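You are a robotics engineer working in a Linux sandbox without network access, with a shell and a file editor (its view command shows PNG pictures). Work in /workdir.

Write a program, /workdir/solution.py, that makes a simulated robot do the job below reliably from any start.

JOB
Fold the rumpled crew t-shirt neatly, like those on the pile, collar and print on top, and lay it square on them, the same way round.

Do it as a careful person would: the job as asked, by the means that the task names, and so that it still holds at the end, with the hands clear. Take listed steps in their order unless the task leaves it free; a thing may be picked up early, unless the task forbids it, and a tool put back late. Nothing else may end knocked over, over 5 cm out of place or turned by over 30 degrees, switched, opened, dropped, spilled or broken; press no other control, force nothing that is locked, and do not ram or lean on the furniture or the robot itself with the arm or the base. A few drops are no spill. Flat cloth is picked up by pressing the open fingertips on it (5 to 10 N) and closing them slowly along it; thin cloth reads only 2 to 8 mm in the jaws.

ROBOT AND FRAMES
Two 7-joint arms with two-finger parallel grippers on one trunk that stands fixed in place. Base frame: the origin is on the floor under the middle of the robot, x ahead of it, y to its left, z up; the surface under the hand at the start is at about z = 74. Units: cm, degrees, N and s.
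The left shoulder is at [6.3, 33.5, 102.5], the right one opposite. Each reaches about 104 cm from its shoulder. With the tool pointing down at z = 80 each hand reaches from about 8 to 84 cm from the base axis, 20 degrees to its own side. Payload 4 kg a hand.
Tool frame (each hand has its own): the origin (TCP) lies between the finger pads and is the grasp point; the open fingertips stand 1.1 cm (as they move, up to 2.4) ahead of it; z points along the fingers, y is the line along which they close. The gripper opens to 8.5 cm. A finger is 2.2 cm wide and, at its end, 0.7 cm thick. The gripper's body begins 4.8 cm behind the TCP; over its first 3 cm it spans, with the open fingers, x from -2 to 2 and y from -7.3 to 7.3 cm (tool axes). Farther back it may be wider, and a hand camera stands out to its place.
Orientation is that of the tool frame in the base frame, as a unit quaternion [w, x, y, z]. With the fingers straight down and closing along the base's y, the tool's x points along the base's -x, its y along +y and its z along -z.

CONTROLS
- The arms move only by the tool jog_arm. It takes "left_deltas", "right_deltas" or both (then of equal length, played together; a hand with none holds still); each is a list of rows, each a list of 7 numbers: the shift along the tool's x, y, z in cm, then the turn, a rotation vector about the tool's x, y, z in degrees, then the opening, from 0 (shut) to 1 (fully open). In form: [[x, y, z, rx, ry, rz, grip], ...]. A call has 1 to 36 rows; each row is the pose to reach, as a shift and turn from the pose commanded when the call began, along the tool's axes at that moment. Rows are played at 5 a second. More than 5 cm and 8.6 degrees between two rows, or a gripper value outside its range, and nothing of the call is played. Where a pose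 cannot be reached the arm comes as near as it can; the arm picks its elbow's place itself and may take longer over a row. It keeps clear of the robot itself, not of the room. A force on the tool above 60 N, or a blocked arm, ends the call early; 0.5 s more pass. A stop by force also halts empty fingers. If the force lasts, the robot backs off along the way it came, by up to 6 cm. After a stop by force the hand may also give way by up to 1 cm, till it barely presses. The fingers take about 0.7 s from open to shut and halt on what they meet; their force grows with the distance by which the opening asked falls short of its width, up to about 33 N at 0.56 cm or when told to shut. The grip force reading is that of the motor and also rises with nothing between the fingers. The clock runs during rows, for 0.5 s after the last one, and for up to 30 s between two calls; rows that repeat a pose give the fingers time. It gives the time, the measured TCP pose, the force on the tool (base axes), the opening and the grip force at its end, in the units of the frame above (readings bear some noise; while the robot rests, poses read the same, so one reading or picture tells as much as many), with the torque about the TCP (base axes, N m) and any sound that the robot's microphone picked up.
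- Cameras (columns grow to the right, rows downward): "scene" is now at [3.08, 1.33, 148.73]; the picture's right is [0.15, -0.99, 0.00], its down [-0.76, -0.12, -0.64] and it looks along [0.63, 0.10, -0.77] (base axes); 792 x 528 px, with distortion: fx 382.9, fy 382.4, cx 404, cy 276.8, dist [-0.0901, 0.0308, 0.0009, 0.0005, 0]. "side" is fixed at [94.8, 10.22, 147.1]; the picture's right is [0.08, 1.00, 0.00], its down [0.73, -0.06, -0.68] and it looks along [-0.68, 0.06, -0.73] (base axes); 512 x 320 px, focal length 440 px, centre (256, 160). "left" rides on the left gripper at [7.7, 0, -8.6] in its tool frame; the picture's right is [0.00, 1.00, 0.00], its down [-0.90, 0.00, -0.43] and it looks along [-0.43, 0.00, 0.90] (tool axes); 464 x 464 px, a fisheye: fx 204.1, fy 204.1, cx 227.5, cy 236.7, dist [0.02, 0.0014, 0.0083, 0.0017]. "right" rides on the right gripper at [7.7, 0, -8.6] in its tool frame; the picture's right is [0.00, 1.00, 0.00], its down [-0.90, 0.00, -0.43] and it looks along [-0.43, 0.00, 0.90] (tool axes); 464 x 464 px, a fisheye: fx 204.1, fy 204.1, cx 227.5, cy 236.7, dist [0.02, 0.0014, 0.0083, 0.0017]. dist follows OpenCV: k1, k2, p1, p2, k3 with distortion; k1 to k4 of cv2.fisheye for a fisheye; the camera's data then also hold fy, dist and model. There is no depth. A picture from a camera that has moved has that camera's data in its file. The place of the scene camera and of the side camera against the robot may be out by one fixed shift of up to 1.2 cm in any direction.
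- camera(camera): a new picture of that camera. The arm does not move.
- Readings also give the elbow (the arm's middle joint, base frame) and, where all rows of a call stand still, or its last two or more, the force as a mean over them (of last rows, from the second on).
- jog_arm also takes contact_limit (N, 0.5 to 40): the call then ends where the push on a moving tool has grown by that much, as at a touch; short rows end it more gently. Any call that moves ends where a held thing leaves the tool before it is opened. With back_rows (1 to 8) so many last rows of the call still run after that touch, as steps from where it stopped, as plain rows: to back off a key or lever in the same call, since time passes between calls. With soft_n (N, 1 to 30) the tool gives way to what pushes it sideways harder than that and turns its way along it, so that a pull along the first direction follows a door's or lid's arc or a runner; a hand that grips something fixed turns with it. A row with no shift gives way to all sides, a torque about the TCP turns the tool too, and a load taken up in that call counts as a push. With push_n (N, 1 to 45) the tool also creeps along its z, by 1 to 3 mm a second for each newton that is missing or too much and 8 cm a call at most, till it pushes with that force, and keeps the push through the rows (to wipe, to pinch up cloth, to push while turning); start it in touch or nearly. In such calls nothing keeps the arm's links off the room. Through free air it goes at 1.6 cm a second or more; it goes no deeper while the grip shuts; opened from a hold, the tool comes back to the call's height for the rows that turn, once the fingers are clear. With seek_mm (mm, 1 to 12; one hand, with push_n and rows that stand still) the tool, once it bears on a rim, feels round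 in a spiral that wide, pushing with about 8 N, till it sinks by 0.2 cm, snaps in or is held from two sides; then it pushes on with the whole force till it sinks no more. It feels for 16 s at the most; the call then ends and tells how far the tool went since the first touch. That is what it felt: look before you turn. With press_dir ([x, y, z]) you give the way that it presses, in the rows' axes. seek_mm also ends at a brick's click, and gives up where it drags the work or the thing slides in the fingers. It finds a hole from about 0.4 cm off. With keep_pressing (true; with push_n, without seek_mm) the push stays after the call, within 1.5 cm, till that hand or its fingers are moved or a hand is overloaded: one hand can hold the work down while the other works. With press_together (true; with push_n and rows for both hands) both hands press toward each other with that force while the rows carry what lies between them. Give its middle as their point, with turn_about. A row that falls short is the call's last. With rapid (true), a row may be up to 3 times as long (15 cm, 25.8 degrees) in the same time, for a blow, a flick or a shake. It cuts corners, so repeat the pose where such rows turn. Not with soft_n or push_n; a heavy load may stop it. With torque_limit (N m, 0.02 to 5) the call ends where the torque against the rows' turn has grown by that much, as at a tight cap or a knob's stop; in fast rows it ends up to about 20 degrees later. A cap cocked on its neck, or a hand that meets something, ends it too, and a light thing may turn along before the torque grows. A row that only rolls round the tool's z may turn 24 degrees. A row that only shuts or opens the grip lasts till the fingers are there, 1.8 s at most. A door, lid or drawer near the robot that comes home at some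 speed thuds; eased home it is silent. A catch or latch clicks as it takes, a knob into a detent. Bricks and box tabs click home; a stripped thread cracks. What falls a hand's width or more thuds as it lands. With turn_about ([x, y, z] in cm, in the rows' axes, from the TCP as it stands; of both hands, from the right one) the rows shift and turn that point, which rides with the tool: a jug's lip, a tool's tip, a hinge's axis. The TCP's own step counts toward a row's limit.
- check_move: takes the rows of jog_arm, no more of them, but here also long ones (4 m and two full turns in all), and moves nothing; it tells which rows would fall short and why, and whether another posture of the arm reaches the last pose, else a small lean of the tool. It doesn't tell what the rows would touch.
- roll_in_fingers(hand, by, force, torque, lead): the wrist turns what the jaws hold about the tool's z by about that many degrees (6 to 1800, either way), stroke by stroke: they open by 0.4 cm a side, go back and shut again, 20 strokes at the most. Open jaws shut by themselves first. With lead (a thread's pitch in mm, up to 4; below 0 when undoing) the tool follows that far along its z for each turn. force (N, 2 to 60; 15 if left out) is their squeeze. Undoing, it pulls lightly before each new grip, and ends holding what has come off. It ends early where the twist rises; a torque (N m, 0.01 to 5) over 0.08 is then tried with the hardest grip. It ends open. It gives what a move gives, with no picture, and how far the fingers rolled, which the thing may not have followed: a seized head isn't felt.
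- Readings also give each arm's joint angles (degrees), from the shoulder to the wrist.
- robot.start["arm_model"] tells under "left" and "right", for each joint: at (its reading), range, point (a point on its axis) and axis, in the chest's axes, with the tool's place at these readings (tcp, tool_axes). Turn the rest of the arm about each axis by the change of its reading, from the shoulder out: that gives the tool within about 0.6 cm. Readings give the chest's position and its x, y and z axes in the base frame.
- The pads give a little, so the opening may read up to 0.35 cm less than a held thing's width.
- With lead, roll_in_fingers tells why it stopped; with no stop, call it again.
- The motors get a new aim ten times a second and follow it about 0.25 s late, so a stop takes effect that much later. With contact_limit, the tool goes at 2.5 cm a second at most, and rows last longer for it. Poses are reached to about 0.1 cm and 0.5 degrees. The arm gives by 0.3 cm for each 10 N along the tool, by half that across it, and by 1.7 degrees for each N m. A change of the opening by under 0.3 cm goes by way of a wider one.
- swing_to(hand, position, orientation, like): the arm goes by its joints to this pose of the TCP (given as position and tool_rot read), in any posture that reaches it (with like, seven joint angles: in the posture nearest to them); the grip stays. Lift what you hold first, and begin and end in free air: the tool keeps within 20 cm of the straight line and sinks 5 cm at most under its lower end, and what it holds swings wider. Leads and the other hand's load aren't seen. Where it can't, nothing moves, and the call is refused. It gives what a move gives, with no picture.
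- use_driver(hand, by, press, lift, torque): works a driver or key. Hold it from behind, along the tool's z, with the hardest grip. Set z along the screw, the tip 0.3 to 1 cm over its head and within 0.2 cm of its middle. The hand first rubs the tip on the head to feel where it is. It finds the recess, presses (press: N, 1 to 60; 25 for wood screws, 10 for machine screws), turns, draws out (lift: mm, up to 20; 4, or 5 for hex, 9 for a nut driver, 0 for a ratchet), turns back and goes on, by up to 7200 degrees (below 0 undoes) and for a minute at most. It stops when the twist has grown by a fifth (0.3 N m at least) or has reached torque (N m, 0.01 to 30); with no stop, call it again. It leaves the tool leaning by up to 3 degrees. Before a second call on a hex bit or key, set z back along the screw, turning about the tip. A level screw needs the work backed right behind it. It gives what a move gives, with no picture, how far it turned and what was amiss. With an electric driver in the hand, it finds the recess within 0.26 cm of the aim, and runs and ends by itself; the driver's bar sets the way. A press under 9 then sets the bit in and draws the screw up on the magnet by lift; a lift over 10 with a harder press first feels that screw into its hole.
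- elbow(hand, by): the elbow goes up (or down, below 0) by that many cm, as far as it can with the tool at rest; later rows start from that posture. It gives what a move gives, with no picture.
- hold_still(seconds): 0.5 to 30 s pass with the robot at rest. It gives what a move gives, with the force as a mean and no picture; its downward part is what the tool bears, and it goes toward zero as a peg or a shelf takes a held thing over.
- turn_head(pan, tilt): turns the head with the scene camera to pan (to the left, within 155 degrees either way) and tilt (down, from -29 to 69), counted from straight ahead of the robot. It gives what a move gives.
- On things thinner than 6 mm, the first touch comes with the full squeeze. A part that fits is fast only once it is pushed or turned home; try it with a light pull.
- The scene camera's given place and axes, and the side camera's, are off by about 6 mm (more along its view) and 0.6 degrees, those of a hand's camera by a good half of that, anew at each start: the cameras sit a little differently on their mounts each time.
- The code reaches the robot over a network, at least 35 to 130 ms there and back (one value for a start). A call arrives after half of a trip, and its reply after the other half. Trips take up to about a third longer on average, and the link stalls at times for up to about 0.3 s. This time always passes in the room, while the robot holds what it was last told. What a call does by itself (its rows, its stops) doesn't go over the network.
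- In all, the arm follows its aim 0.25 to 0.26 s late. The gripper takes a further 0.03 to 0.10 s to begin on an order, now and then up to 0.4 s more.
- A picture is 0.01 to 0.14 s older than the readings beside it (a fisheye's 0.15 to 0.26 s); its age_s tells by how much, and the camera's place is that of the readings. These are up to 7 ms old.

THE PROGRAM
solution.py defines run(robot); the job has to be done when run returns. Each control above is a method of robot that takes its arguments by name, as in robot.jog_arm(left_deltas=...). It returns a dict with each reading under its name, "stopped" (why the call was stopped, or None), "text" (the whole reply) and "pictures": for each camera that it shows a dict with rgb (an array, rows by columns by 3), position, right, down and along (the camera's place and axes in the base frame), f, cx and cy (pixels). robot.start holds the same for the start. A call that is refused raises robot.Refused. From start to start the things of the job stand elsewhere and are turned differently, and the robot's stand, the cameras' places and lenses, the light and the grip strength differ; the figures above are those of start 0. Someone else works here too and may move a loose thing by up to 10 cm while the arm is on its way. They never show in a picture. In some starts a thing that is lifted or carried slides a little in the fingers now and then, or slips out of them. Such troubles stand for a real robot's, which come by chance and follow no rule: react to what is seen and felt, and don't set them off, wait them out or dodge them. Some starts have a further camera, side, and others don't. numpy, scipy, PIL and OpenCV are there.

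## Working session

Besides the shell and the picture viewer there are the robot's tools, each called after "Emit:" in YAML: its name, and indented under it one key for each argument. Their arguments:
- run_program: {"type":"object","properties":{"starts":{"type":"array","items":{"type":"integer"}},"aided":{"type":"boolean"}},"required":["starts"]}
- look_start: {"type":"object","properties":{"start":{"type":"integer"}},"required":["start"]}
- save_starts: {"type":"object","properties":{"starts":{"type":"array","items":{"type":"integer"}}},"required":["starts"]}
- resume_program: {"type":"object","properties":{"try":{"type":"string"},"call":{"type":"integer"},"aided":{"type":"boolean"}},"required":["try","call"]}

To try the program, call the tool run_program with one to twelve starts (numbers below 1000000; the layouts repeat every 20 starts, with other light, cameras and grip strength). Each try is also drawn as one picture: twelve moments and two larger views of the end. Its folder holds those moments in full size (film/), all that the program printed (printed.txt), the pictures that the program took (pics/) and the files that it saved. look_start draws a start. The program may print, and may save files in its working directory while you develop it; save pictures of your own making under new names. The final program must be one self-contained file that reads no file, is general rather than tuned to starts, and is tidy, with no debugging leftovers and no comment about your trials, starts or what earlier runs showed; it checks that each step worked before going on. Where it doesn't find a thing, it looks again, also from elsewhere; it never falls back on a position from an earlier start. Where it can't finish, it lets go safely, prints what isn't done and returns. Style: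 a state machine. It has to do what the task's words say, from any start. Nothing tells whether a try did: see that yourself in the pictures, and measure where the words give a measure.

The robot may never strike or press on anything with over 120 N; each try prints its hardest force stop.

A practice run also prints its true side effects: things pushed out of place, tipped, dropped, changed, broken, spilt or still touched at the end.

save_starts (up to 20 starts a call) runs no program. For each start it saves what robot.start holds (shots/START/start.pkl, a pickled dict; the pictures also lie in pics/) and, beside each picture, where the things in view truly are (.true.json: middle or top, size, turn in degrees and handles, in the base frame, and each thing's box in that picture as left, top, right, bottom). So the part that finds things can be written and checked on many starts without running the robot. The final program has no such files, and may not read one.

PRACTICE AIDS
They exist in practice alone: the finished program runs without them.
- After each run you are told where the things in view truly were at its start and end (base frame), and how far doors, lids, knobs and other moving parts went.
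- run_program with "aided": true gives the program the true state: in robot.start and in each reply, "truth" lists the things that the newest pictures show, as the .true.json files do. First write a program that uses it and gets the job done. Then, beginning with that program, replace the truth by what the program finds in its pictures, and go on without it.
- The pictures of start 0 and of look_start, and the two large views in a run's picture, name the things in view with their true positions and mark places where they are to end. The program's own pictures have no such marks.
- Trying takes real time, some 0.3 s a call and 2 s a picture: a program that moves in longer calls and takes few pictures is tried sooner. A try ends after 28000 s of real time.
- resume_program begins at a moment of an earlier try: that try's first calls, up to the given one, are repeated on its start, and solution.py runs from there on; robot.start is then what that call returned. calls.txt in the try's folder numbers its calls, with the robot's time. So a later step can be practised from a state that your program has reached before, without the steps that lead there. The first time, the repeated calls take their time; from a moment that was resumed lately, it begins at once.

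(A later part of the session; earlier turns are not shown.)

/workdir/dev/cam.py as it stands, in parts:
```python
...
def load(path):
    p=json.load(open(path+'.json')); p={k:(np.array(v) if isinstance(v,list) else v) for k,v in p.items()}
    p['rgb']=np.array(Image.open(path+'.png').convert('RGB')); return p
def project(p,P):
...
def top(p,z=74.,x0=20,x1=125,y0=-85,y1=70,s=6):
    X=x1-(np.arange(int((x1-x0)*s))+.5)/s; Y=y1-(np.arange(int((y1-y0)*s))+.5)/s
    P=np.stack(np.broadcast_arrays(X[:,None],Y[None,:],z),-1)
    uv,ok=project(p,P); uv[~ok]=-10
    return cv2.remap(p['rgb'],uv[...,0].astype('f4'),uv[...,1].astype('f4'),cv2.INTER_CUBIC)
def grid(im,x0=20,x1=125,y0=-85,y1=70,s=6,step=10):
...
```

```bash
cd /workdir; ls runs; for s in 0 3 5; do echo == $s; grep -v -e '^\[cam' -e '^\[head' runs/004_start$s/printed.txt | sed 's/ q\[[^]]*\]//g' | cut -c1-200 | head -34; done
```

```text
003_start0
004_start0
004_start3
004_start5
== 0
[start] t=0.0 real=0 stop=None | l [49.9, 38.0, 108.8] F[0.2, -1.2, 0.0] gap 8.51 | r [45.0, -9.3, 110.4] F[-0.1, 0.1, 0.5] gap 8.51
      own [[48.3, 13.9, 74.4], [58.7, 16.6, 74.2], [49.6, 2.2, 75.2], [50.8, 20.7, 74.1]] neck [68.6, 11.6, 74.5] open 0.12 top 88.4
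[swing] t=8.7 real=6 stop=None | l [40.0, 42.0, 110.0] F[0.4, 0.6, 0.7] gap 8.51 | r [45.0, -9.3, 110.4] F[0.0, -0.3, -0.5] gap 8.51
[swing] t=18.4 real=14 stop=None | l [40.0, 42.0, 110.0] F[0.0, 0.3, -0.5] gap 8.51 | r [48.0, -5.0, 105.0] F[-0.3, 0.2, -0.8] gap 8.51
[reach] t=21.7 real=21 stop=None | l [40.0, 42.0, 110.0] F[-0.2, 0.1, 0.1] gap 8.51 | r [50.6, 4.1, 77.2] F[0.2, 0.6, 0.5] gap 4.26
      own [[48.3, 13.9, 74.4], [58.7, 16.6, 74.2], [49.5, 1.8, 74.9], [50.8, 20.7, 74.1]] neck [68.6, 11.6, 74.5] open 0.12 top 88.4
[pinch] t=29.3 real=161 stop=None | l [40.0, 42.0, 110.0] F[1.0, -0.1, -0.2] gap 8.51 | r [50.8, 4.1, 76.7] F[0.6, -1.3, 6.3] gap 0.57
      own [[48.3, 13.9, 74.4], [58.7, 16.6, 74.2], [49.0, 3.1, 74.1], [50.8, 20.7, 74.1]] neck [68.6, 11.6, 74.5] open 0.11 top 88.4
[lift] t=34.4 real=282 stop=None | l [40.0, 42.0, 110.0] F[0.3, 0.2, 0.3] gap 8.51 | r [50.0, 4.2, 167.5] F[0.2, -1.3, -0.8] gap 0.31
      own [[55.2, 11.5, 95.3], [53.1, 0.3, 117.6], [52.5, 5.4, 166.1], [54.6, -3.2, 102.8]] neck [42.9, 4.8, 135.0] open 0.08 top 170.1
      own [[55.2, 11.3, 95.3], [53.3, 0.1, 117.7], [52.5, 5.5, 166.1], [54.9, -3.0, 102.8]] neck [43.1, 4.6, 134.9] open 0.08 top 170.1
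      own [[50.4, 11.8, 95.2], [56.0, 1.4, 117.5], [52.5, 5.5, 166.0], [58.9, -0.4, 102.6]] neck [44.1, 1.5, 134.8] open 0.07 top 170.0
      own [[50.6, 11.9, 95.2], [55.9, 1.3, 117.5], [52.5, 5.5, 166.0], [58.7, -0.6, 102.6]] neck [44.1, 1.6, 134.8] open 0.08 top 170.0
      own [[51.3, 12.5, 95.3], [55.6, 1.3, 117.5], [52.5, 5.5, 166.0], [58.3, -0.7, 102.6]] neck [43.9, 2.3, 134.8] open 0.08 top 170.0
[trail] t=41.7 real=414 stop=None | l [40.0, 42.0, 110.0] F[-1.1, -0.1, 0.5] gap 8.51 | r [56.5, -17.9, 107.0] F[-0.2, 0.1, -0.6] gap 0.31
      own [[49.1, 18.1, 74.1], [60.2, 14.4, 76.0], [55.7, -19.5, 104.5], [62.0, 9.9, 74.1]] neck [50.4, -5.6, 74.2] open 0.21 top 106.8
      own [[49.1, 18.1, 74.1], [60.2, 14.4, 76.0], [55.7, -19.5, 104.5], [62.0, 9.9, 74.1]] neck [50.4, -5.6, 74.2] open 0.21 top 106.8
[reach] t=45.7 real=496 stop=None | l [60.5, 8.3, 77.3] F[-0.9, 0.3, 9.5] gap 4.24 | r [56.5, -18.0, 106.9] F[-0.2, -0.4, -1.0] gap 0.31
      own [[49.1, 18.1, 74.1], [60.2, 14.3, 74.9], [55.7, -19.5, 104.4], [62.3, 9.8, 74.0]] neck [50.3, -6.2, 74.2] open 0.21 top 106.8
[pinch] t=53.3 real=686 stop=None | l [60.4, 8.4, 77.6] F[-1.3, 1.3, 7.0] gap 0.43 | r [56.5, -18.0, 106.9] F[0.4, 0.0, 0.1] gap 0.31
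      own [[49.1, 18.1, 74.1], [60.4, 13.6, 74.8], [55.7, -19.5, 104.4], [62.4, 9.3, 74.0]] neck [50.2, -6.4, 74.2] open 0.21 top 106.8
[raise] t=57.6 real=762 stop=stopped in row 19 (left hand): the arm was blocked; the commanded pose is now the measured one | l [59.4, 35.5, 139.3] F[-1.1, -15.1, 3.1] gap 0.24 | r [58.2, -16.3, 145.8
      own [[61.0, 32.9, 97.8], [52.9, 10.4, 106.0], [59.3, -15.9, 142.8], [69.4, 35.8, 106.8]] neck [68.5, 5.9, 118.2] open 0.15 top 146.4
clock: 57.6
left_position: [59.39, 35.49, 139.28]
left_tool_rot: [0.026, 0.922, -0.044, 0.384]
left_ft_force: [-1.1, -15.1, 3.1]
left_ft_torque: [-0.33, -0.01, -0.35]
left_finger_gap: 0.24
left_grip_force: 32.3
left_joint angles: [-46.7, 13.2, -58.3, 48.6, 11.1, 78.5, 1.6]
left_elbow: [11.45, 40.18, 143.74]
right_position: [58.22, -16.34, 145.84]
right_tool_rot: [-0.144, 0.879, 0.041, 0.453]
== 3
[start] t=0.0 real=0 stop=None | l [45.7, 29.5, 105.6] F[-0.7, 0.0, 0.7] gap 8.54 | r [45.0, -9.6, 105.8] F[-0.6, 0.8, 0.5] gap 8.56
      own [[48.3, 13.9, 74.4], [58.7, 16.6, 74.2], [49.6, 2.2, 75.2], [50.8, 20.7, 74.1]] neck [68.6, 11.6, 74.5] open 0.12 top 88.4
[swing] t=8.0 real=6 stop=None | l [40.0, 42.0, 110.0] F[0.0, 0.5, -0.5] gap 8.54 | r [45.0, -9.6, 105.8] F[0.3, 0.0, 0.2] gap 8.56
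[swing] t=17.8 real=13 stop=None | l [40.0, 42.0, 110.0] F[0.1, -0.2, -0.7] gap 8.54 | r [48.0, -5.0, 105.0] F[0.2, -0.5, 0.8] gap 8.56
[reach] t=21.2 real=19 stop=None | l [40.0, 42.0, 110.0] F[0.2, 0.4, 0.4] gap 8.54 | r [50.8, 4.0, 77.2] F[-0.2, -0.3, 0.4] gap 4.28
      own [[48.3, 13.9, 74.4], [58.7, 16.6, 74.2], [49.6, 1.9, 75.0], [50.8, 20.7, 74.1]] neck [68.6, 11.6, 74.5] open 0.12 top 88.4
[pinch] t=29.0 real=116 stop=None | l [40.0, 42.0, 110.0] F[0.3, 0.2, -0.2] gap 8.54 | r [50.8, 3.9, 76.7] F[-1.0, -1.5, 6.8] gap 0.4
      own [[48.3, 13.9, 74.4], [58.7, 16.6, 74.2], [48.9, 2.6, 74.2], [50.8, 20.7, 74.1]] neck [68.6, 11.6, 74.5] open 0.11 top 88.4
[lift] t=34.2 real=244 stop=None | l [40.0, 42.0, 110.0] F[-0.8, 0.0, -0.2] gap 8.54 | r [50.2, 3.4, 167.6] F[0.6, 0.3, -0.3] gap 0.4
      own [[57.4, 11.0, 95.4], [53.4, 0.0, 117.3], [52.5, 4.7, 166.1], [54.0, -3.2, 102.5]] neck [43.5, 7.3, 134.6] open 0.07 top 169.8
      own [[57.0, 10.7, 94.9], [53.8, -0.4, 117.2], [52.5, 4.7, 166.1], [54.8, -3.3, 102.3]] neck [43.5, 6.4, 134.5] open 0.07 top 169.8
      own [[52.6, 12.1, 94.8], [55.7, 0.6, 117.1], [52.6, 4.7, 166.0], [58.0, -0.9, 102.2]] neck [43.5, 4.0, 134.5] open 0.08 top 169.8
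      own [[53.2, 11.8, 94.8], [55.5, 0.3, 117.1], [52.6, 4.7, 166.0], [57.7, -1.3, 102.2]] neck [43.5, 4.1, 134.5] open 0.08 top 169.8
      own [[53.1, 13.3, 95.0], [55.0, 1.1, 117.0], [52.5, 4.7, 166.0], [56.7, -1.5, 102.1]] neck [43.4, 4.9, 134.5] open 0.08 top 169.8
[trail] t=41.5 real=366 stop=None | l [40.0, 42.0, 110.0] F[0.6, -0.3, -0.1] gap 8.54 | r [55.8, -17.9, 114.7] F[0.5, 0.2, -1.0] gap 0.34
      own [[51.3, 21.6, 74.1], [60.2, 4.9, 74.6], [55.2, -19.5, 111.8], [61.0, 11.7, 74.1]] neck [56.4, -15.7, 76.4] open 0.2 top 114.6
      own [[51.3, 21.6, 74.1], [60.2, 4.9, 74.6], [55.2, -19.5, 111.8], [61.0, 11.7, 74.1]] neck [55.8, -15.5, 76.4] open 0.2 top 114.6
[reach] t=44.5 real=420 stop=None | l [51.9, 19.8, 77.3] F[-0.4, -0.1, 3.2] gap 4.27 | r [55.8, -17.9, 114.6] F[-0.2, 0.7, -1.6] gap 0.34
      own [[50.7, 21.7, 74.1], [60.2, 4.9, 74.6], [55.2, -19.5, 111.8], [61.0, 11.7, 74.1]] neck [55.9, -15.6, 76.4] open 0.2 top 114.5
[pinch] t=52.4 real=603 stop=None | l [52.3, 19.4, 77.1] F[-0.6, -2.6, 17.7] gap 0.89 | r [55.8, -17.9, 114.6] F[-0.1, 0.0, -1.0] gap 0.34
      own [[50.9, 21.3, 74.1], [60.2, 5.0, 74.5], [55.2, -19.5, 111.8], [61.0, 11.7, 74.1]] neck [55.9, -15.6, 76.4] open 0.2 top 114.6
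[raise] t=57.0 real=691 stop=None | l [60.4, 45.3, 149.4] F[-1.0, -3.1, -0.7] gap 0.73 | r [60.1, -21.9, 150.0] F[-0.4, 4.0, -0.2] gap 0.38
      own [[66.1, 48.7, 144.6], [62.9, 22.0, 121.0], [61.9, -21.9, 147.2], [66.2, 30.6, 108.3]] neck [63.6, -3.2, 118.9] open 0.12 top 151.7
      own [[66.2, 48.7, 144.7], [63.1, 22.0, 121.0], [61.9, -21.9, 147.2], [65.9, 30.9, 108.4]] neck [63.6, -3.1, 118.9] open 0.11 top 151.8
      own [[66.2, 48.7, 144.7], [63.1, 22.0, 121.0], [61.9, -21.9, 147.2], [65.9, 30.9, 108.4]] neck [63.6, -3.1, 118.9] open 0.12 top 151.8
[stretch] t=60.1 real=749 stop=None | l [60.4, 45.0, 149.5] F[0.7, -6.7, -0.6] gap 0.79 | r [60.0, -25.5, 150.2] F[-1.8, 6.3, 0.1] gap 0.3
      own [[66.1, 48.3, 144.7], [63.6, 20.0, 123.2], [61.9, -25.9, 147.5], [65.7, 27.8, 109.7]] neck [63.8, -5.3, 120.8] open 0.12 top 152.0
      own [[66.1, 48.3, 144.7], [63.6, 20.0, 123.2], [61.9, -25.8, 147.5], [65.7, 27.9, 109.7]] neck [63.8, -5.2, 120.8] open 0.12 top 152.0
[lay] t=66.5 real=862 stop=None | l [89.7, 46.4, 78.4] F[0.2, -3.5, 1.4] gap 0.66 | r [89.7, -22.1, 78.3] F[-0.2, 4.1, 0.5] gap 0.3
      own [[89.2, 48.9, 74.2], [65.4, 23.5, 75.4], [90.3, -22.7, 75.4], [58.4, 31.3, 74.1]] neck [64.6, -2.8, 74.2] open 0.57 top 79.1
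[open] t=67.8 real=883 stop=None | l [89.7, 46.9, 78.6] F[0.1, 0.0, 0.0] gap 5.18 | r [89.9, -22.5, 78.6] F[-0.1, 0.4, -0.1] gap 5.12
      own [[89.4, 48.4, 74.2], [65.3, 23.3, 75.2], [92.9, -22.7, 74.7], [58.5, 31.3, 74.1]] neck [64.4, -2.8, 74.2] open 0.58 top 77.9
[away] t=72.4 real=902 stop=None | l [41.8, 42.0, 130.0] F[-0.2, -0.8, 1.2] gap 5.18 | r [41.8, -35.2, 130.0] F[0.3, 0.5, 0.8] gap 5.12
      own [[89.4, 48.4, 74.2], [65.3, 23.3, 75.2], [92.9, -22.7, 74.7], [58.5, 31.3, 74.1]] neck [64.4, -2.8, 74.2] open 0.58 top 77.8
== 5
[start] t=0.0 real=0 stop=None | l [46.1, 42.5, 103.2] F[0.6, 0.2, -0.1] gap 8.51 | r [45.5, -6.7, 110.1] F[0.2, 0.4, -0.1] gap 8.53
      own [[48.3, 13.9, 74.4], [58.7, 16.6, 74.2], [49.6, 2.2, 75.2], [50.8, 20.7, 74.1]] neck [68.6, 11.6, 74.5] open 0.12 top 88.4
[swing] t=8.6 real=7 stop=None | l [40.0, 42.0, 110.0] F[-0.3, 0.1, 0.1] gap 8.51 | r [45.5, -6.7, 110.1] F[0.2, 0.2, 0.1] gap 8.53
[swing] t=18.3 real=14 stop=None | l [40.0, 42.0, 110.0] F[0.7, 0.0, 0.3] gap 8.51 | r [48.0, -5.0, 105.0] F[-0.2, 0.0, 0.5] gap 8.53
[reach] t=22.1 real=27 stop=None | l [40.0, 42.0, 110.0] F[0.3, -0.6, 0.5] gap 8.51 | r [49.5, 14.2, 77.4] F[-0.3, 0.1, 1.2] gap 4.28
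      own [[48.0, 13.9, 74.3], [58.8, 16.7, 74.2], [49.6, 2.2, 75.1], [50.8, 20.8, 74.1]] neck [68.6, 11.6, 74.5] open 0.12 top 87.1
[pinch] t=25.2 real=67 stop=None | l [40.0, 42.0, 110.0] F[-0.8, -1.0, -1.4] gap 8.51 | r [49.4, 14.1, 76.7] F[0.9, 0.9, 7.2] gap 0.77
      own [[47.5, 14.2, 74.4], [58.9, 16.6, 74.2], [49.9, 1.7, 75.2], [50.5, 20.2, 74.1]] neck [68.7, 11.6, 74.5] open 0.12 top 87.0
[lift] t=30.2 real=209 stop=None | l [40.0, 42.0, 110.0] F[0.4, -0.6, -0.5] gap 8.51 | r [50.4, 4.2, 167.3] F[0.8, 0.3, -1.0] gap 0.69
      own [[52.3, 6.1, 165.8], [59.4, 8.4, 140.5], [44.5, 13.1, 105.7], [57.0, 7.9, 124.7]] neck [50.0, 11.5, 113.2] open 0.07 top 172.2
      own [[52.2, 6.1, 165.8], [59.4, 8.2, 140.5], [44.9, 13.0, 105.6], [57.2, 7.6, 124.8]] neck [50.3, 11.4, 113.2] open 0.07 top 172.3
      own [[52.2, 6.1, 165.7], [59.5, 8.1, 140.4], [44.6, 12.0, 105.4], [58.4, 7.9, 124.8]] neck [50.9, 11.5, 113.1] open 0.07 top 172.2
      own [[52.2, 6.1, 165.7], [59.4, 8.0, 140.4], [44.8, 12.0, 105.4], [58.6, 7.7, 124.8]] neck [51.0, 11.5, 113.1] open 0.07 top 172.2
      own [[52.2, 6.1, 165.7], [59.5, 8.2, 140.4], [44.7, 11.5, 105.4], [58.6, 8.1, 124.8]] neck [50.9, 11.4, 113.1] open 0.07 top 172.2
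[trail] t=37.6 real=356 stop=None | l [40.0, 42.0, 110.0] F[-0.6, 0.1, 0.0] gap 8.51 | r [55.6, -17.8, 104.4] F[-0.2, 0.0, -0.1] gap 0.69
      own [[54.1, -18.8, 101.9], [59.1, -4.5, 74.6], [45.5, 20.4, 74.5], [64.9, 0.6, 74.1]] neck [49.8, 15.0, 75.3] open 0.2 top 106.4
      own [[54.1, -18.8, 101.9], [59.1, -4.5, 74.5], [45.5, 20.4, 74.5], [64.9, 0.6, 74.1]] neck [49.8, 15.0, 75.3] open 0.2 top 106.4
[reach] t=41.2 real=425 stop=None | l [46.2, 18.6, 77.2] F[-0.5, 0.8, 0.3] gap 4.3 | r [55.7, -17.8, 104.3] F[-0.6, -0.1, -1.6] gap 0.69
      own [[54.2, -18.8, 101.9], [59.1, -4.5, 74.5], [45.8, 20.6, 74.4], [64.9, 0.6, 74.1]] neck [49.9, 15.3, 75.3] open 0.2 top 106.4
[pinch] t=44.7 real=498 stop=None | l [46.4, 18.4, 76.9] F[1.2, -0.8, 15.6] gap 0.43 | r [55.7, -17.8, 104.3] F[0.3, -0.5, -1.6] gap 0.69
      own [[54.2, -18.8, 101.9], [59.0, -4.5, 74.5], [45.8, 18.7, 74.2], [64.9, 0.6, 74.1]] neck [50.2, 15.7, 75.2] open 0.19 top 106.4
[raise] t=49.1 real=592 stop=None | l [60.5, 44.7, 149.5] F[1.0, -7.6, -1.4] gap 0.39 | r [59.8, -21.8, 149.9] F[-0.3, 6.8, -1.8] gap 0.69
      own [[61.1, -21.0, 147.3], [63.9, 0.1, 127.0], [62.6, 45.6, 147.8], [62.7, -3.9, 107.8]] neck [63.9, 29.5, 121.4] open 0.13 top 152.8
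      own [[61.1, -21.0, 147.3], [63.8, 0.3, 127.2], [62.5, 45.6, 147.9], [62.8, -3.7, 107.8]] neck [63.9, 29.6, 121.5] open 0.13 top 152.8
[stretch] t=51.4 real=647 stop=None | l [60.4, 44.3, 149.7] F[0.2, -11.2, -0.5] gap 0.39 | r [59.7, -25.3, 150.0] F[0.3, 11.9, -1.4] gap 0.72
      own [[61.0, -24.6, 147.2], [64.1, -1.3, 128.7], [62.5, 45.1, 148.0], [62.0, -5.0, 109.2]] neck [63.6, 27.9, 122.9] open 0.14 top 152.7
      own [[61.0, -24.6, 147.2], [64.0, -1.4, 128.8], [62.5, 45.1, 148.0], [62.0, -5.1, 109.3]] neck [63.5, 27.9, 122.9] open 0.14 top 152.7
[lay] t=57.9 real=763 stop=None | l [89.8, 47.8, 78.9] F[-0.8, -7.9, 0.5] gap 0.39 | r [89.7, -20.8, 78.9] F[0.2, 7.5, -0.7] gap 0.7
      own [[89.6, -20.3, 75.9], [74.1, 2.5, 74.1], [90.9, 48.3, 76.3], [52.6, -2.3, 74.1]] neck [66.2, 32.2, 74.2] open 0.55 top 81.4
[open] t=60.5 real=815 stop=None | l [89.4, 48.4, 78.5] F[-0.3, 0.5, -0.1] gap 5.08 | r [89.8, -21.6, 78.6] F[-0.5, 0.4, -0.3] gap 5.16
      own [[90.8, -22.3, 74.3], [74.0, 4.3, 74.2], [90.6, 50.4, 74.3], [53.5, -2.4, 74.1]] neck [65.3, 32.9, 74.2] open 0.59 top 78.3
[away] t=65.1 real=879 stop=None | l [41.7, 42.0, 130.2] F[-1.3, 0.1, -1.1] gap 5.08 | r [41.7, -35.0, 130.4] F[-0.9, 0.5, 0.7] gap 5.16
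      own [[70.9, 35.0, 74.5], [44.9, 26.1, 79.9], [45.4, 39.4, 120.4], [42.6, 16.3, 74.1]] neck [33.2, 43.2, 90.1] open 0.22 top 127.7
      own [[70.3, 35.2, 74.5], [44.5, 26.3, 79.7], [45.5, 39.2, 120.4], [42.1, 16.5, 74.1]] neck [34.0, 44.6, 90.0] open 0.22 top 127.7
```

View /workdir/runs/004_start3/film.png

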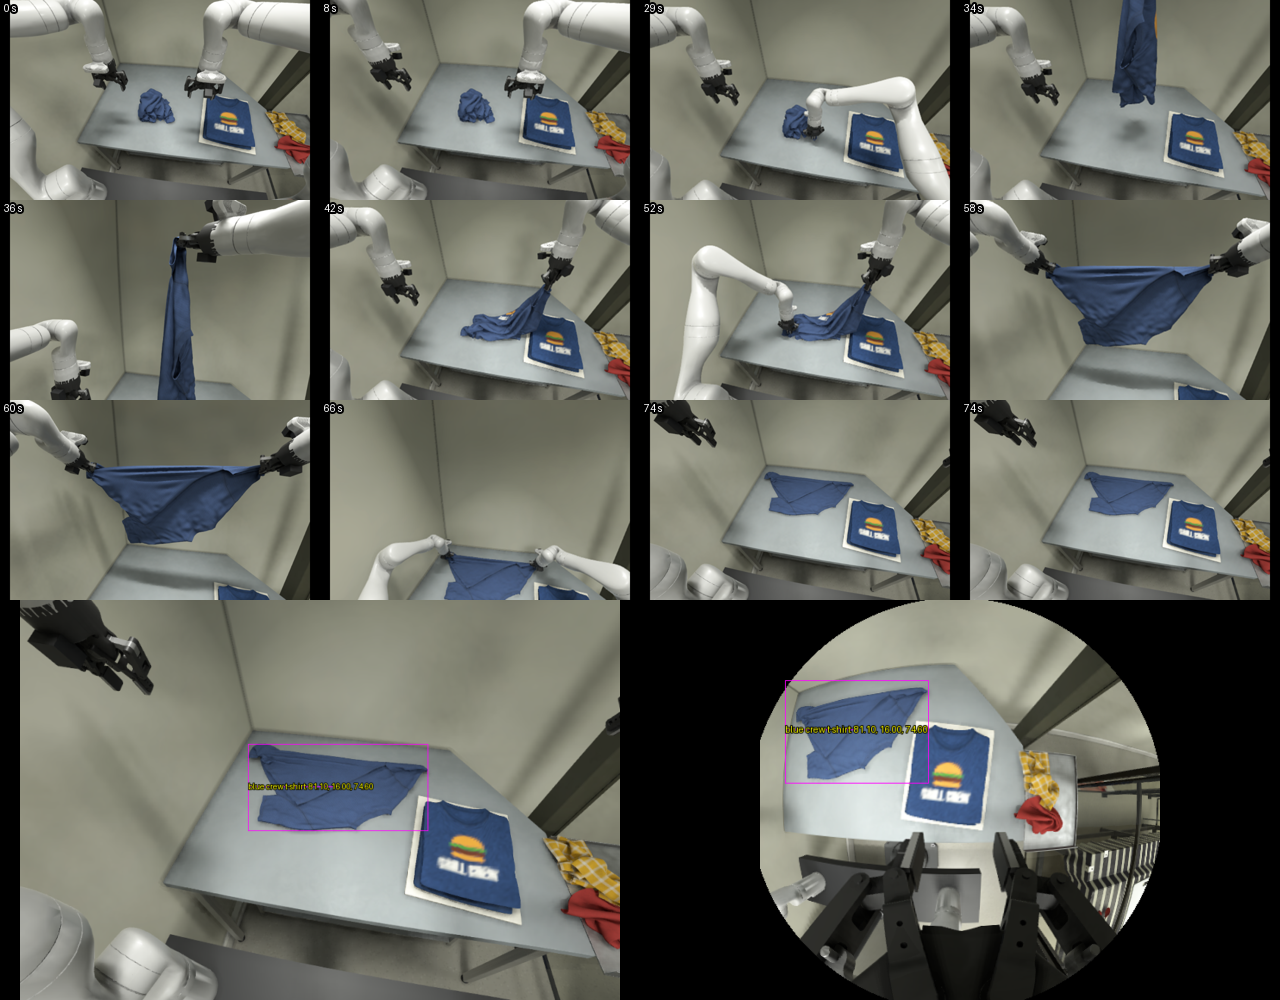

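```bash
cd /workdir/dev; ls ../runs/004_start3/pics | grep png | tr '\n' ' '; cat > sheet.py <<'EOF'
import sys,glob
from PIL import Image, ImageDraw
def sheet(files,cols,w,out='/tmp/a.png'):
    ims=[Image.open(f).convert('RGB') if isinstance(f,str) else Image.fromarray(f) for f in files]
    h=max(int(i.height*min(w/i.width,1.5)) for i in ims) if False else int(w*ims[0].height/ims[0].width)
    S=Image.new('RGB',(cols*w,h*((len(ims)+cols-1)//cols)))
    for k,(i,f) in enumerate(zip(ims,files)):
        sc=min(w/i.width,h/i.height); i=i.resize((int(i.width*sc),int(i.height*sc)),Image.LANCZOS)
        if isinstance(f,str): ImageDraw.Draw(i).text((2,2),'/'.join(f.split('/')[-3::2]),fill=(255,255,0))
        S.paste(i,((k%cols)*w,(k//cols)*h))
    S.save(out)
if __name__=='__main__': sheet(sys.argv[3:],int(sys.argv[1]),int(sys.argv[2]))
EOF
python3 sheet.py 2 792 ../runs/004_start3/pics/0{07,09,11,16,24}_scene.png ../runs/004_start5/pics/016_scene.png 2>&1 | tail -1
```

```text
000_left.png 000_right.png 000_scene.png 000_side.png 011_scene.png 013_scene.png 017_scene.png 024_scene.png 026_scene.png 033_scene.png 034_left.png 035_side.png FileNotFoundError: [Errno 2] No such file or directory: '../runs/004_start3/pics/007_scene.png'
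```

```bash
cd /workdir/dev; ls ../runs/004_start5/pics | grep png | tr '\n' ' ';  python3 sheet.py 2 792 ../runs/004_start3/pics/0{11,17,26,33}_scene.png ../runs/004_start5/pics/026_scene.png ../runs/004_start0/pics/026_scene.png 2>&1 | tail -1
```

```text
000_left.png 000_right.png 000_scene.png 000_side.png 011_scene.png 013_scene.png 017_scene.png 024_scene.png 026_scene.png 033_scene.png 034_left.png 035_side.png 
```

View /tmp/a.png

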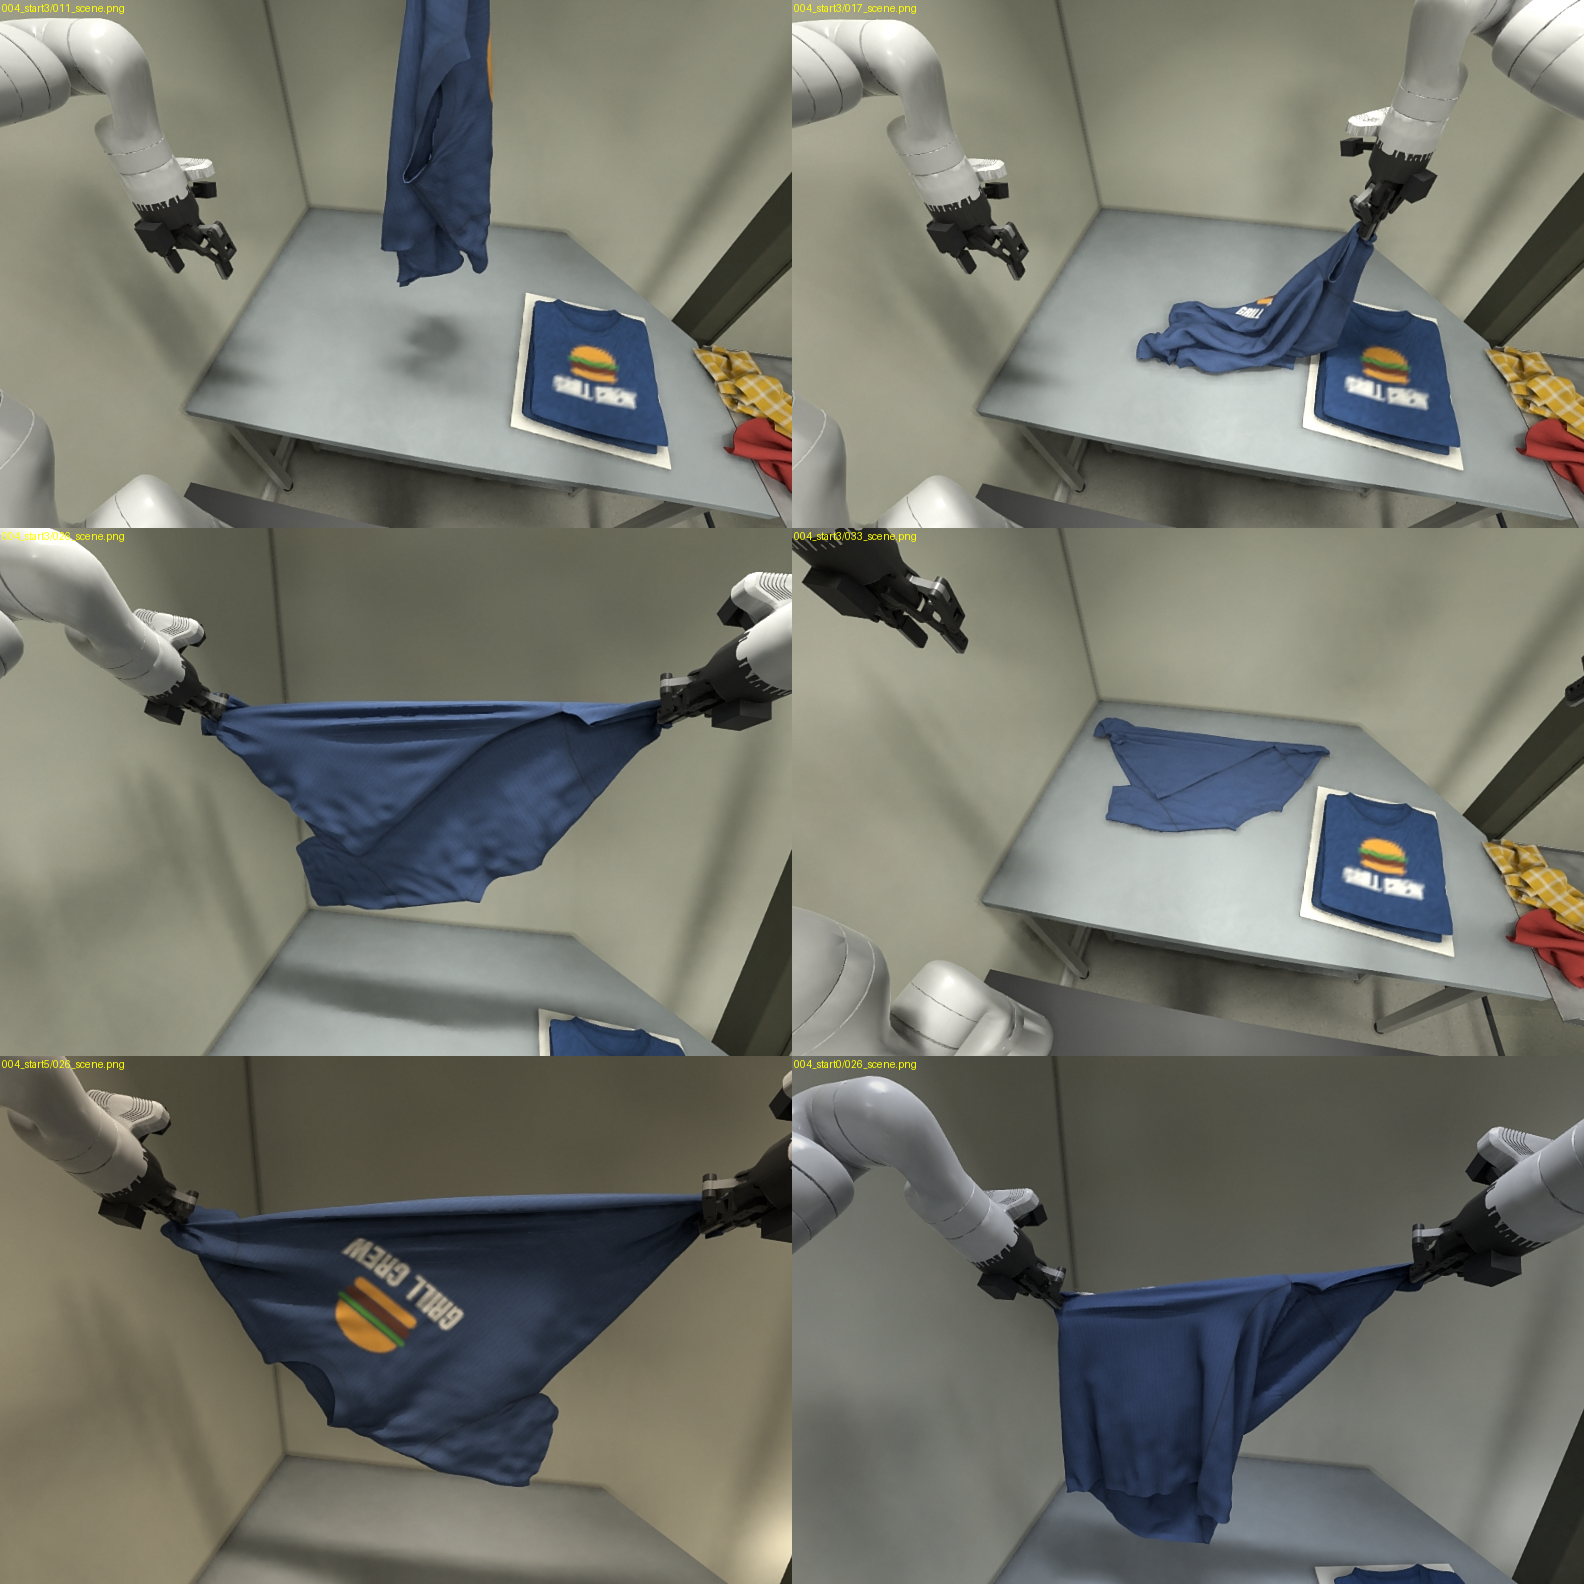

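```bash
cd /workdir/dev; python3 -c "
from cam import *
k=dict(x0=40,x1=105,y0=-55,y1=60,s=9)
a=[grid(top(load(f'../runs/004_start{i}/pics/{c}'),z=74.3,**k),**k) for i,c in [(3,'033_scene'),(3,'034_left'),(0,'033_scene')]]
Image.fromarray(np.vstack(a)).save('/tmp/a.png')
"; cat ../runs/004_start3/calls.txt | tr '\n' ';'
```

```text
1 8.0 s swing_to;2 17.8 s swing_to;3 19.0 s turn_head;4 21.2 s jog_arm;5 29.0 s jog_arm;6 34.2 s jog_arm;7 34.3 s camera;8 35.8 s turn_head;9 36.0 s camera;10 37.5 s turn_head;11 41.5 s jog_arm;12 41.7 s camera;13 44.5 s jog_arm;14 52.4 s jog_arm;15 57.0 s jog_arm;16 58.4 s turn_head;17 58.5 s camera;18 60.1 s jog_arm;19 60.2 s camera;20 66.5 s jog_arm;21 67.8 s jog_arm;22 72.4 s jog_arm;23 73.9 s turn_head;24 74.0 s camera;25 74.1 s camera;26 74.2 s camera;
```

View /tmp/a.png

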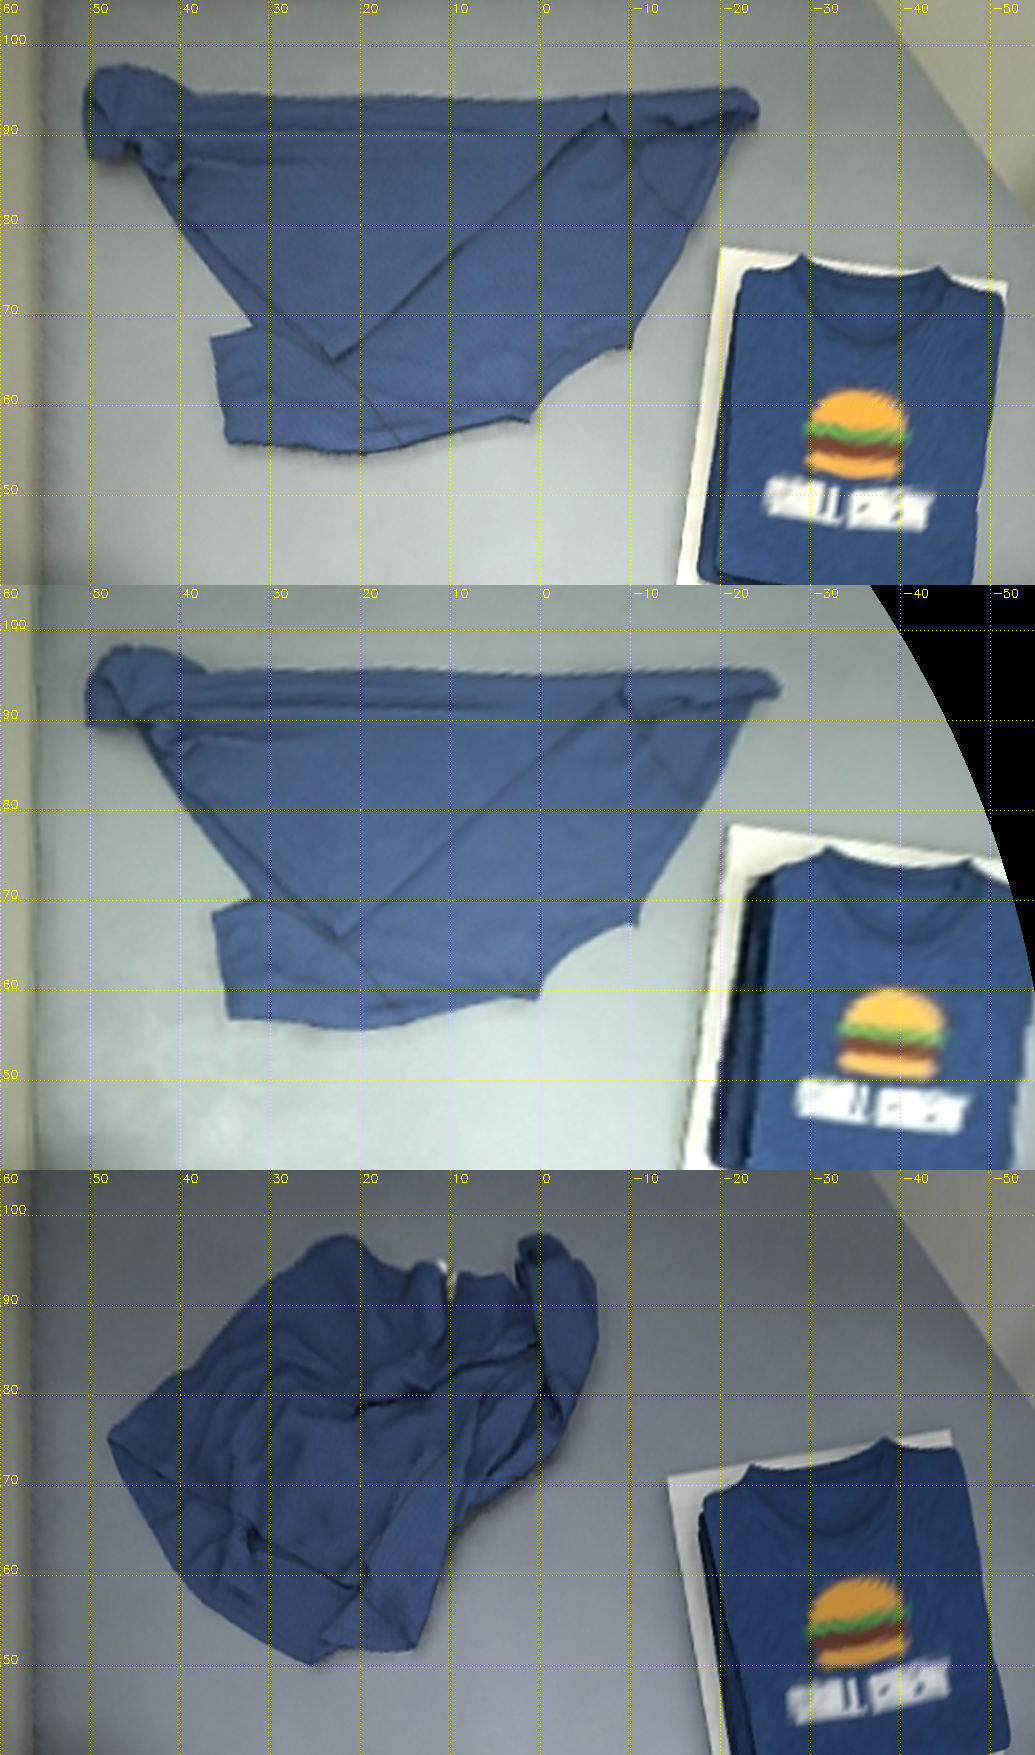

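```bash
cd /workdir/dev; cat > t3.py <<'EOF'
from cam import *
import glob
np.set_printoptions(precision=2,suppress=True,linewidth=200)
def samp(p,P):
    uv,ok=project(p,np.array(P,float)); u,v=uv.round().astype(int)
    if not ok or not(3<u<p['rgb'].shape[1]-3 and 3<v<p['rgb'].shape[0]-3): return None
    return np.median(p['rgb'][v-2:v+3,u-2:u+3].reshape(-1,3),0)
for d in sorted(glob.glob('../shots/*'),key=lambda s:int(s.split('/')[-1]))[:24]:
    out=[]
    for c in ('scene','left','right'):
        p=load(f'{d}/pics/000_{c}')
        a=samp(p,[58,13,82]); t=samp(p,[38,10,74]); t2=samp(p,[42,48,74])
        out.append(f"{c} {a.astype(int)} {t.astype(int)} {np.log(a[2]/a[0]):.2f} {np.log(t[2]/t[0]):.2f}"+(f" {np.log(t2[2]/t2[0]):.2f}" if t2 is not None else ''))
    print(d[9:],' | '.join(out))
EOF
python3 t3.py; python3 - <<'EOF'
from cam import *
from sheet import sheet
fs=['../shots/14/pics/000_scene','../shots/15/pics/000_scene','../shots/0/pics/000_right','../runs/004_start5/pics/026_scene','../runs/004_start0/pics/033_scene','../runs/004_start3/pics/034_left']
o=[]
for f in fs:
    p=load(f); g=cv2.GaussianBlur(p['rgb'].astype('f4'),(0,0),.8)+6
    l=np.log(g[...,2]/g[...,0])
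    o.append(cv2.applyColorMap(np.clip((l+.3)/1.3*255,0,255).astype('u1'),cv2.COLORMAP_TURBO)[...,::-1].copy())
sheet(o,3,528)
EOF
```

```text
0 scene [ 56  73 109] [141 150 160] 0.67 0.13 0.12 | left [ 52  72 112] [170 190 206] 0.77 0.19 0.20 | right [ 71  89 132] [189 199 209] 0.62 0.10 0.09
1 scene [58 69 89] [169 166 153] 0.43 -0.10 -0.13 | left [41 51 68] [205 205 193] 0.51 -0.06 -0.08 | right [ 82  97 128] [222 219 208] 0.45 -0.07 -0.09
2 scene [ 77  91 120] [186 180 170] 0.44 -0.09 -0.10 | left [ 87 105 137] [222 224 212] 0.45 -0.05 -0.07 | right [ 88 111 149] [191 199 192] 0.53 0.01 -0.01
3 scene [ 80 100 136] [189 196 192] 0.53 0.02 0.00 | left [ 97 128 171] [217 232 227] 0.57 0.05 0.03 | right [ 77  94 126] [231 235 226] 0.49 -0.02 -0.03
4 scene [ 70  87 126] [183 189 191] 0.59 0.04 0.04 | left [ 72  95 136] [201 215 220] 0.64 0.09 0.07 | right [ 83 108 151] [196 210 215] 0.60 0.09 0.08
5 scene [56 68 87] [174 171 156] 0.44 -0.11 -0.13 | left [ 85 100 130] [196 192 177] 0.42 -0.10 -0.12 | right [62 74 97] [207 202 189] 0.45 -0.09 -0.10
6 scene [ 79 100 141] [199 207 210] 0.58 0.05 0.02 | left [22 30 48] [200 201 204] 0.78 0.02 0.00 | right [ 88 101 141] [241 231 227] 0.47 -0.06 -0.08
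7 scene [ 60  76 103] [160 169 164] 0.54 0.02 0.00 | left [ 90 111 154] [209 215 213] 0.54 0.02 0.01 | right [50 51 48] [212 217 216] -0.04 0.02 0.01
8 scene [ 73  90 130] [176 180 185] 0.58 0.05 0.05 | left [ 86 102 149] [227 228 232] 0.55 0.02 0.00 | right [ 96 116 164] [227 227 231] 0.54 0.02 0.01
9 scene [ 76  97 141] [181 189 193] 0.62 0.06 0.05 | left [ 86 109 153] [214 220 223] 0.58 0.04 0.04 | right [ 75  96 139] [231 241 245] 0.62 0.06 0.06
10 scene [ 72  88 124] [176 179 179] 0.54 0.02 0.00 | left [34 46 69] [252 255 255] 0.71 0.01 0.04 | right [102 126 172] [232 236 235] 0.52 0.01 0.00
11 scene [44 61 95] [190 204 213] 0.77 0.11 0.09 | left [115 141 193] [255 255 255] 0.52 0.00 -0.01 | right [116 151 209] [255 255 255] 0.59 0.00 0.09
12 scene [ 71  91 138] [169 179 192] 0.66 0.13 0.12 | left [135 164 227] [255 255 255] 0.52 0.00 0.01 | right [ 67  81 109] [212 221 225] 0.49 0.06 0.06
13 scene [ 63  82 120] [186 198 205] 0.64 0.10 0.08 | left [ 94 125 183] [230 248 255] 0.67 0.10 0.12 | right [47 62 91] [242 248 249] 0.66 0.03 0.02
14 scene [ 69  80 106] [183 182 174] 0.43 -0.05 -0.11 | left [ 86 102 136] [200 198 188] 0.46 -0.06 -0.10 | right [ 69  84 115] [214 218 211] 0.51 -0.01 -0.04
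15 scene [ 59  75 114] [159 166 177] 0.66 0.11 0.10 | left [ 89 108 153] [244 251 255] 0.54 0.04 0.05 | right [ 97 122 179] [208 217 229] 0.61 0.10
16 scene [ 66  86 130] [172 187 197] 0.68 0.14 0.13 | left [ 89 110 158] [232 237 242] 0.57 0.04 0.03 | right [67 67 65] [228 235 238] -0.03 0.04 0.03
17 scene [ 70  93 137] [164 177 184] 0.67 0.12 0.11 | left [46 63 87] [234 247 251] 0.64 0.07 0.06 | right [ 84 108 160] [229 243 252] 0.64 0.10 0.09
18 scene [50 66 93] [194 202 198] 0.62 0.02 -0.02 | left [ 98 122 161] [218 220 216] 0.50 -0.01 -0.04 | right [ 62  84 118] [231 252 253] 0.64 0.09 0.07
19 scene [ 78  98 136] [182 190 188] 0.56 0.03 0.00 | left [ 97 122 170] [207 217 221] 0.56 0.07 0.04 | right [46 47 44] [248 253 249] -0.04 0.00 -0.03
20 scene [ 83  98 136] [193 191 189] 0.49 -0.02 -0.04 | left [117 142 193] [255 255 254] 0.50 -0.00 -0.02 | right [33 43 66] [238 239 237] 0.69 -0.00
21 scene [ 73  89 124] [179 183 180] 0.53 0.01 -0.02 | left [ 86 108 149] [220 227 230] 0.55 0.04 0.02 | right [100 117 160] [255 252 248] 0.47 -0.03 -0.06
22 scene [53 65 89] [175 174 168] 0.52 -0.04 -0.06 | left [ 73  85 115] [194 192 185] 0.45 -0.05 -0.08 | right [ 74  84 111] [221 210 198] 0.41 -0.11 -0.13
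23 scene [39 51 74] [182 188 186] 0.64 0.02 0.02 | left [ 76  94 131] [214 220 215] 0.54 0.00 -0.01 | right [ 60  75 103] [223 225 217] 0.54 -0.03 -0.03
```

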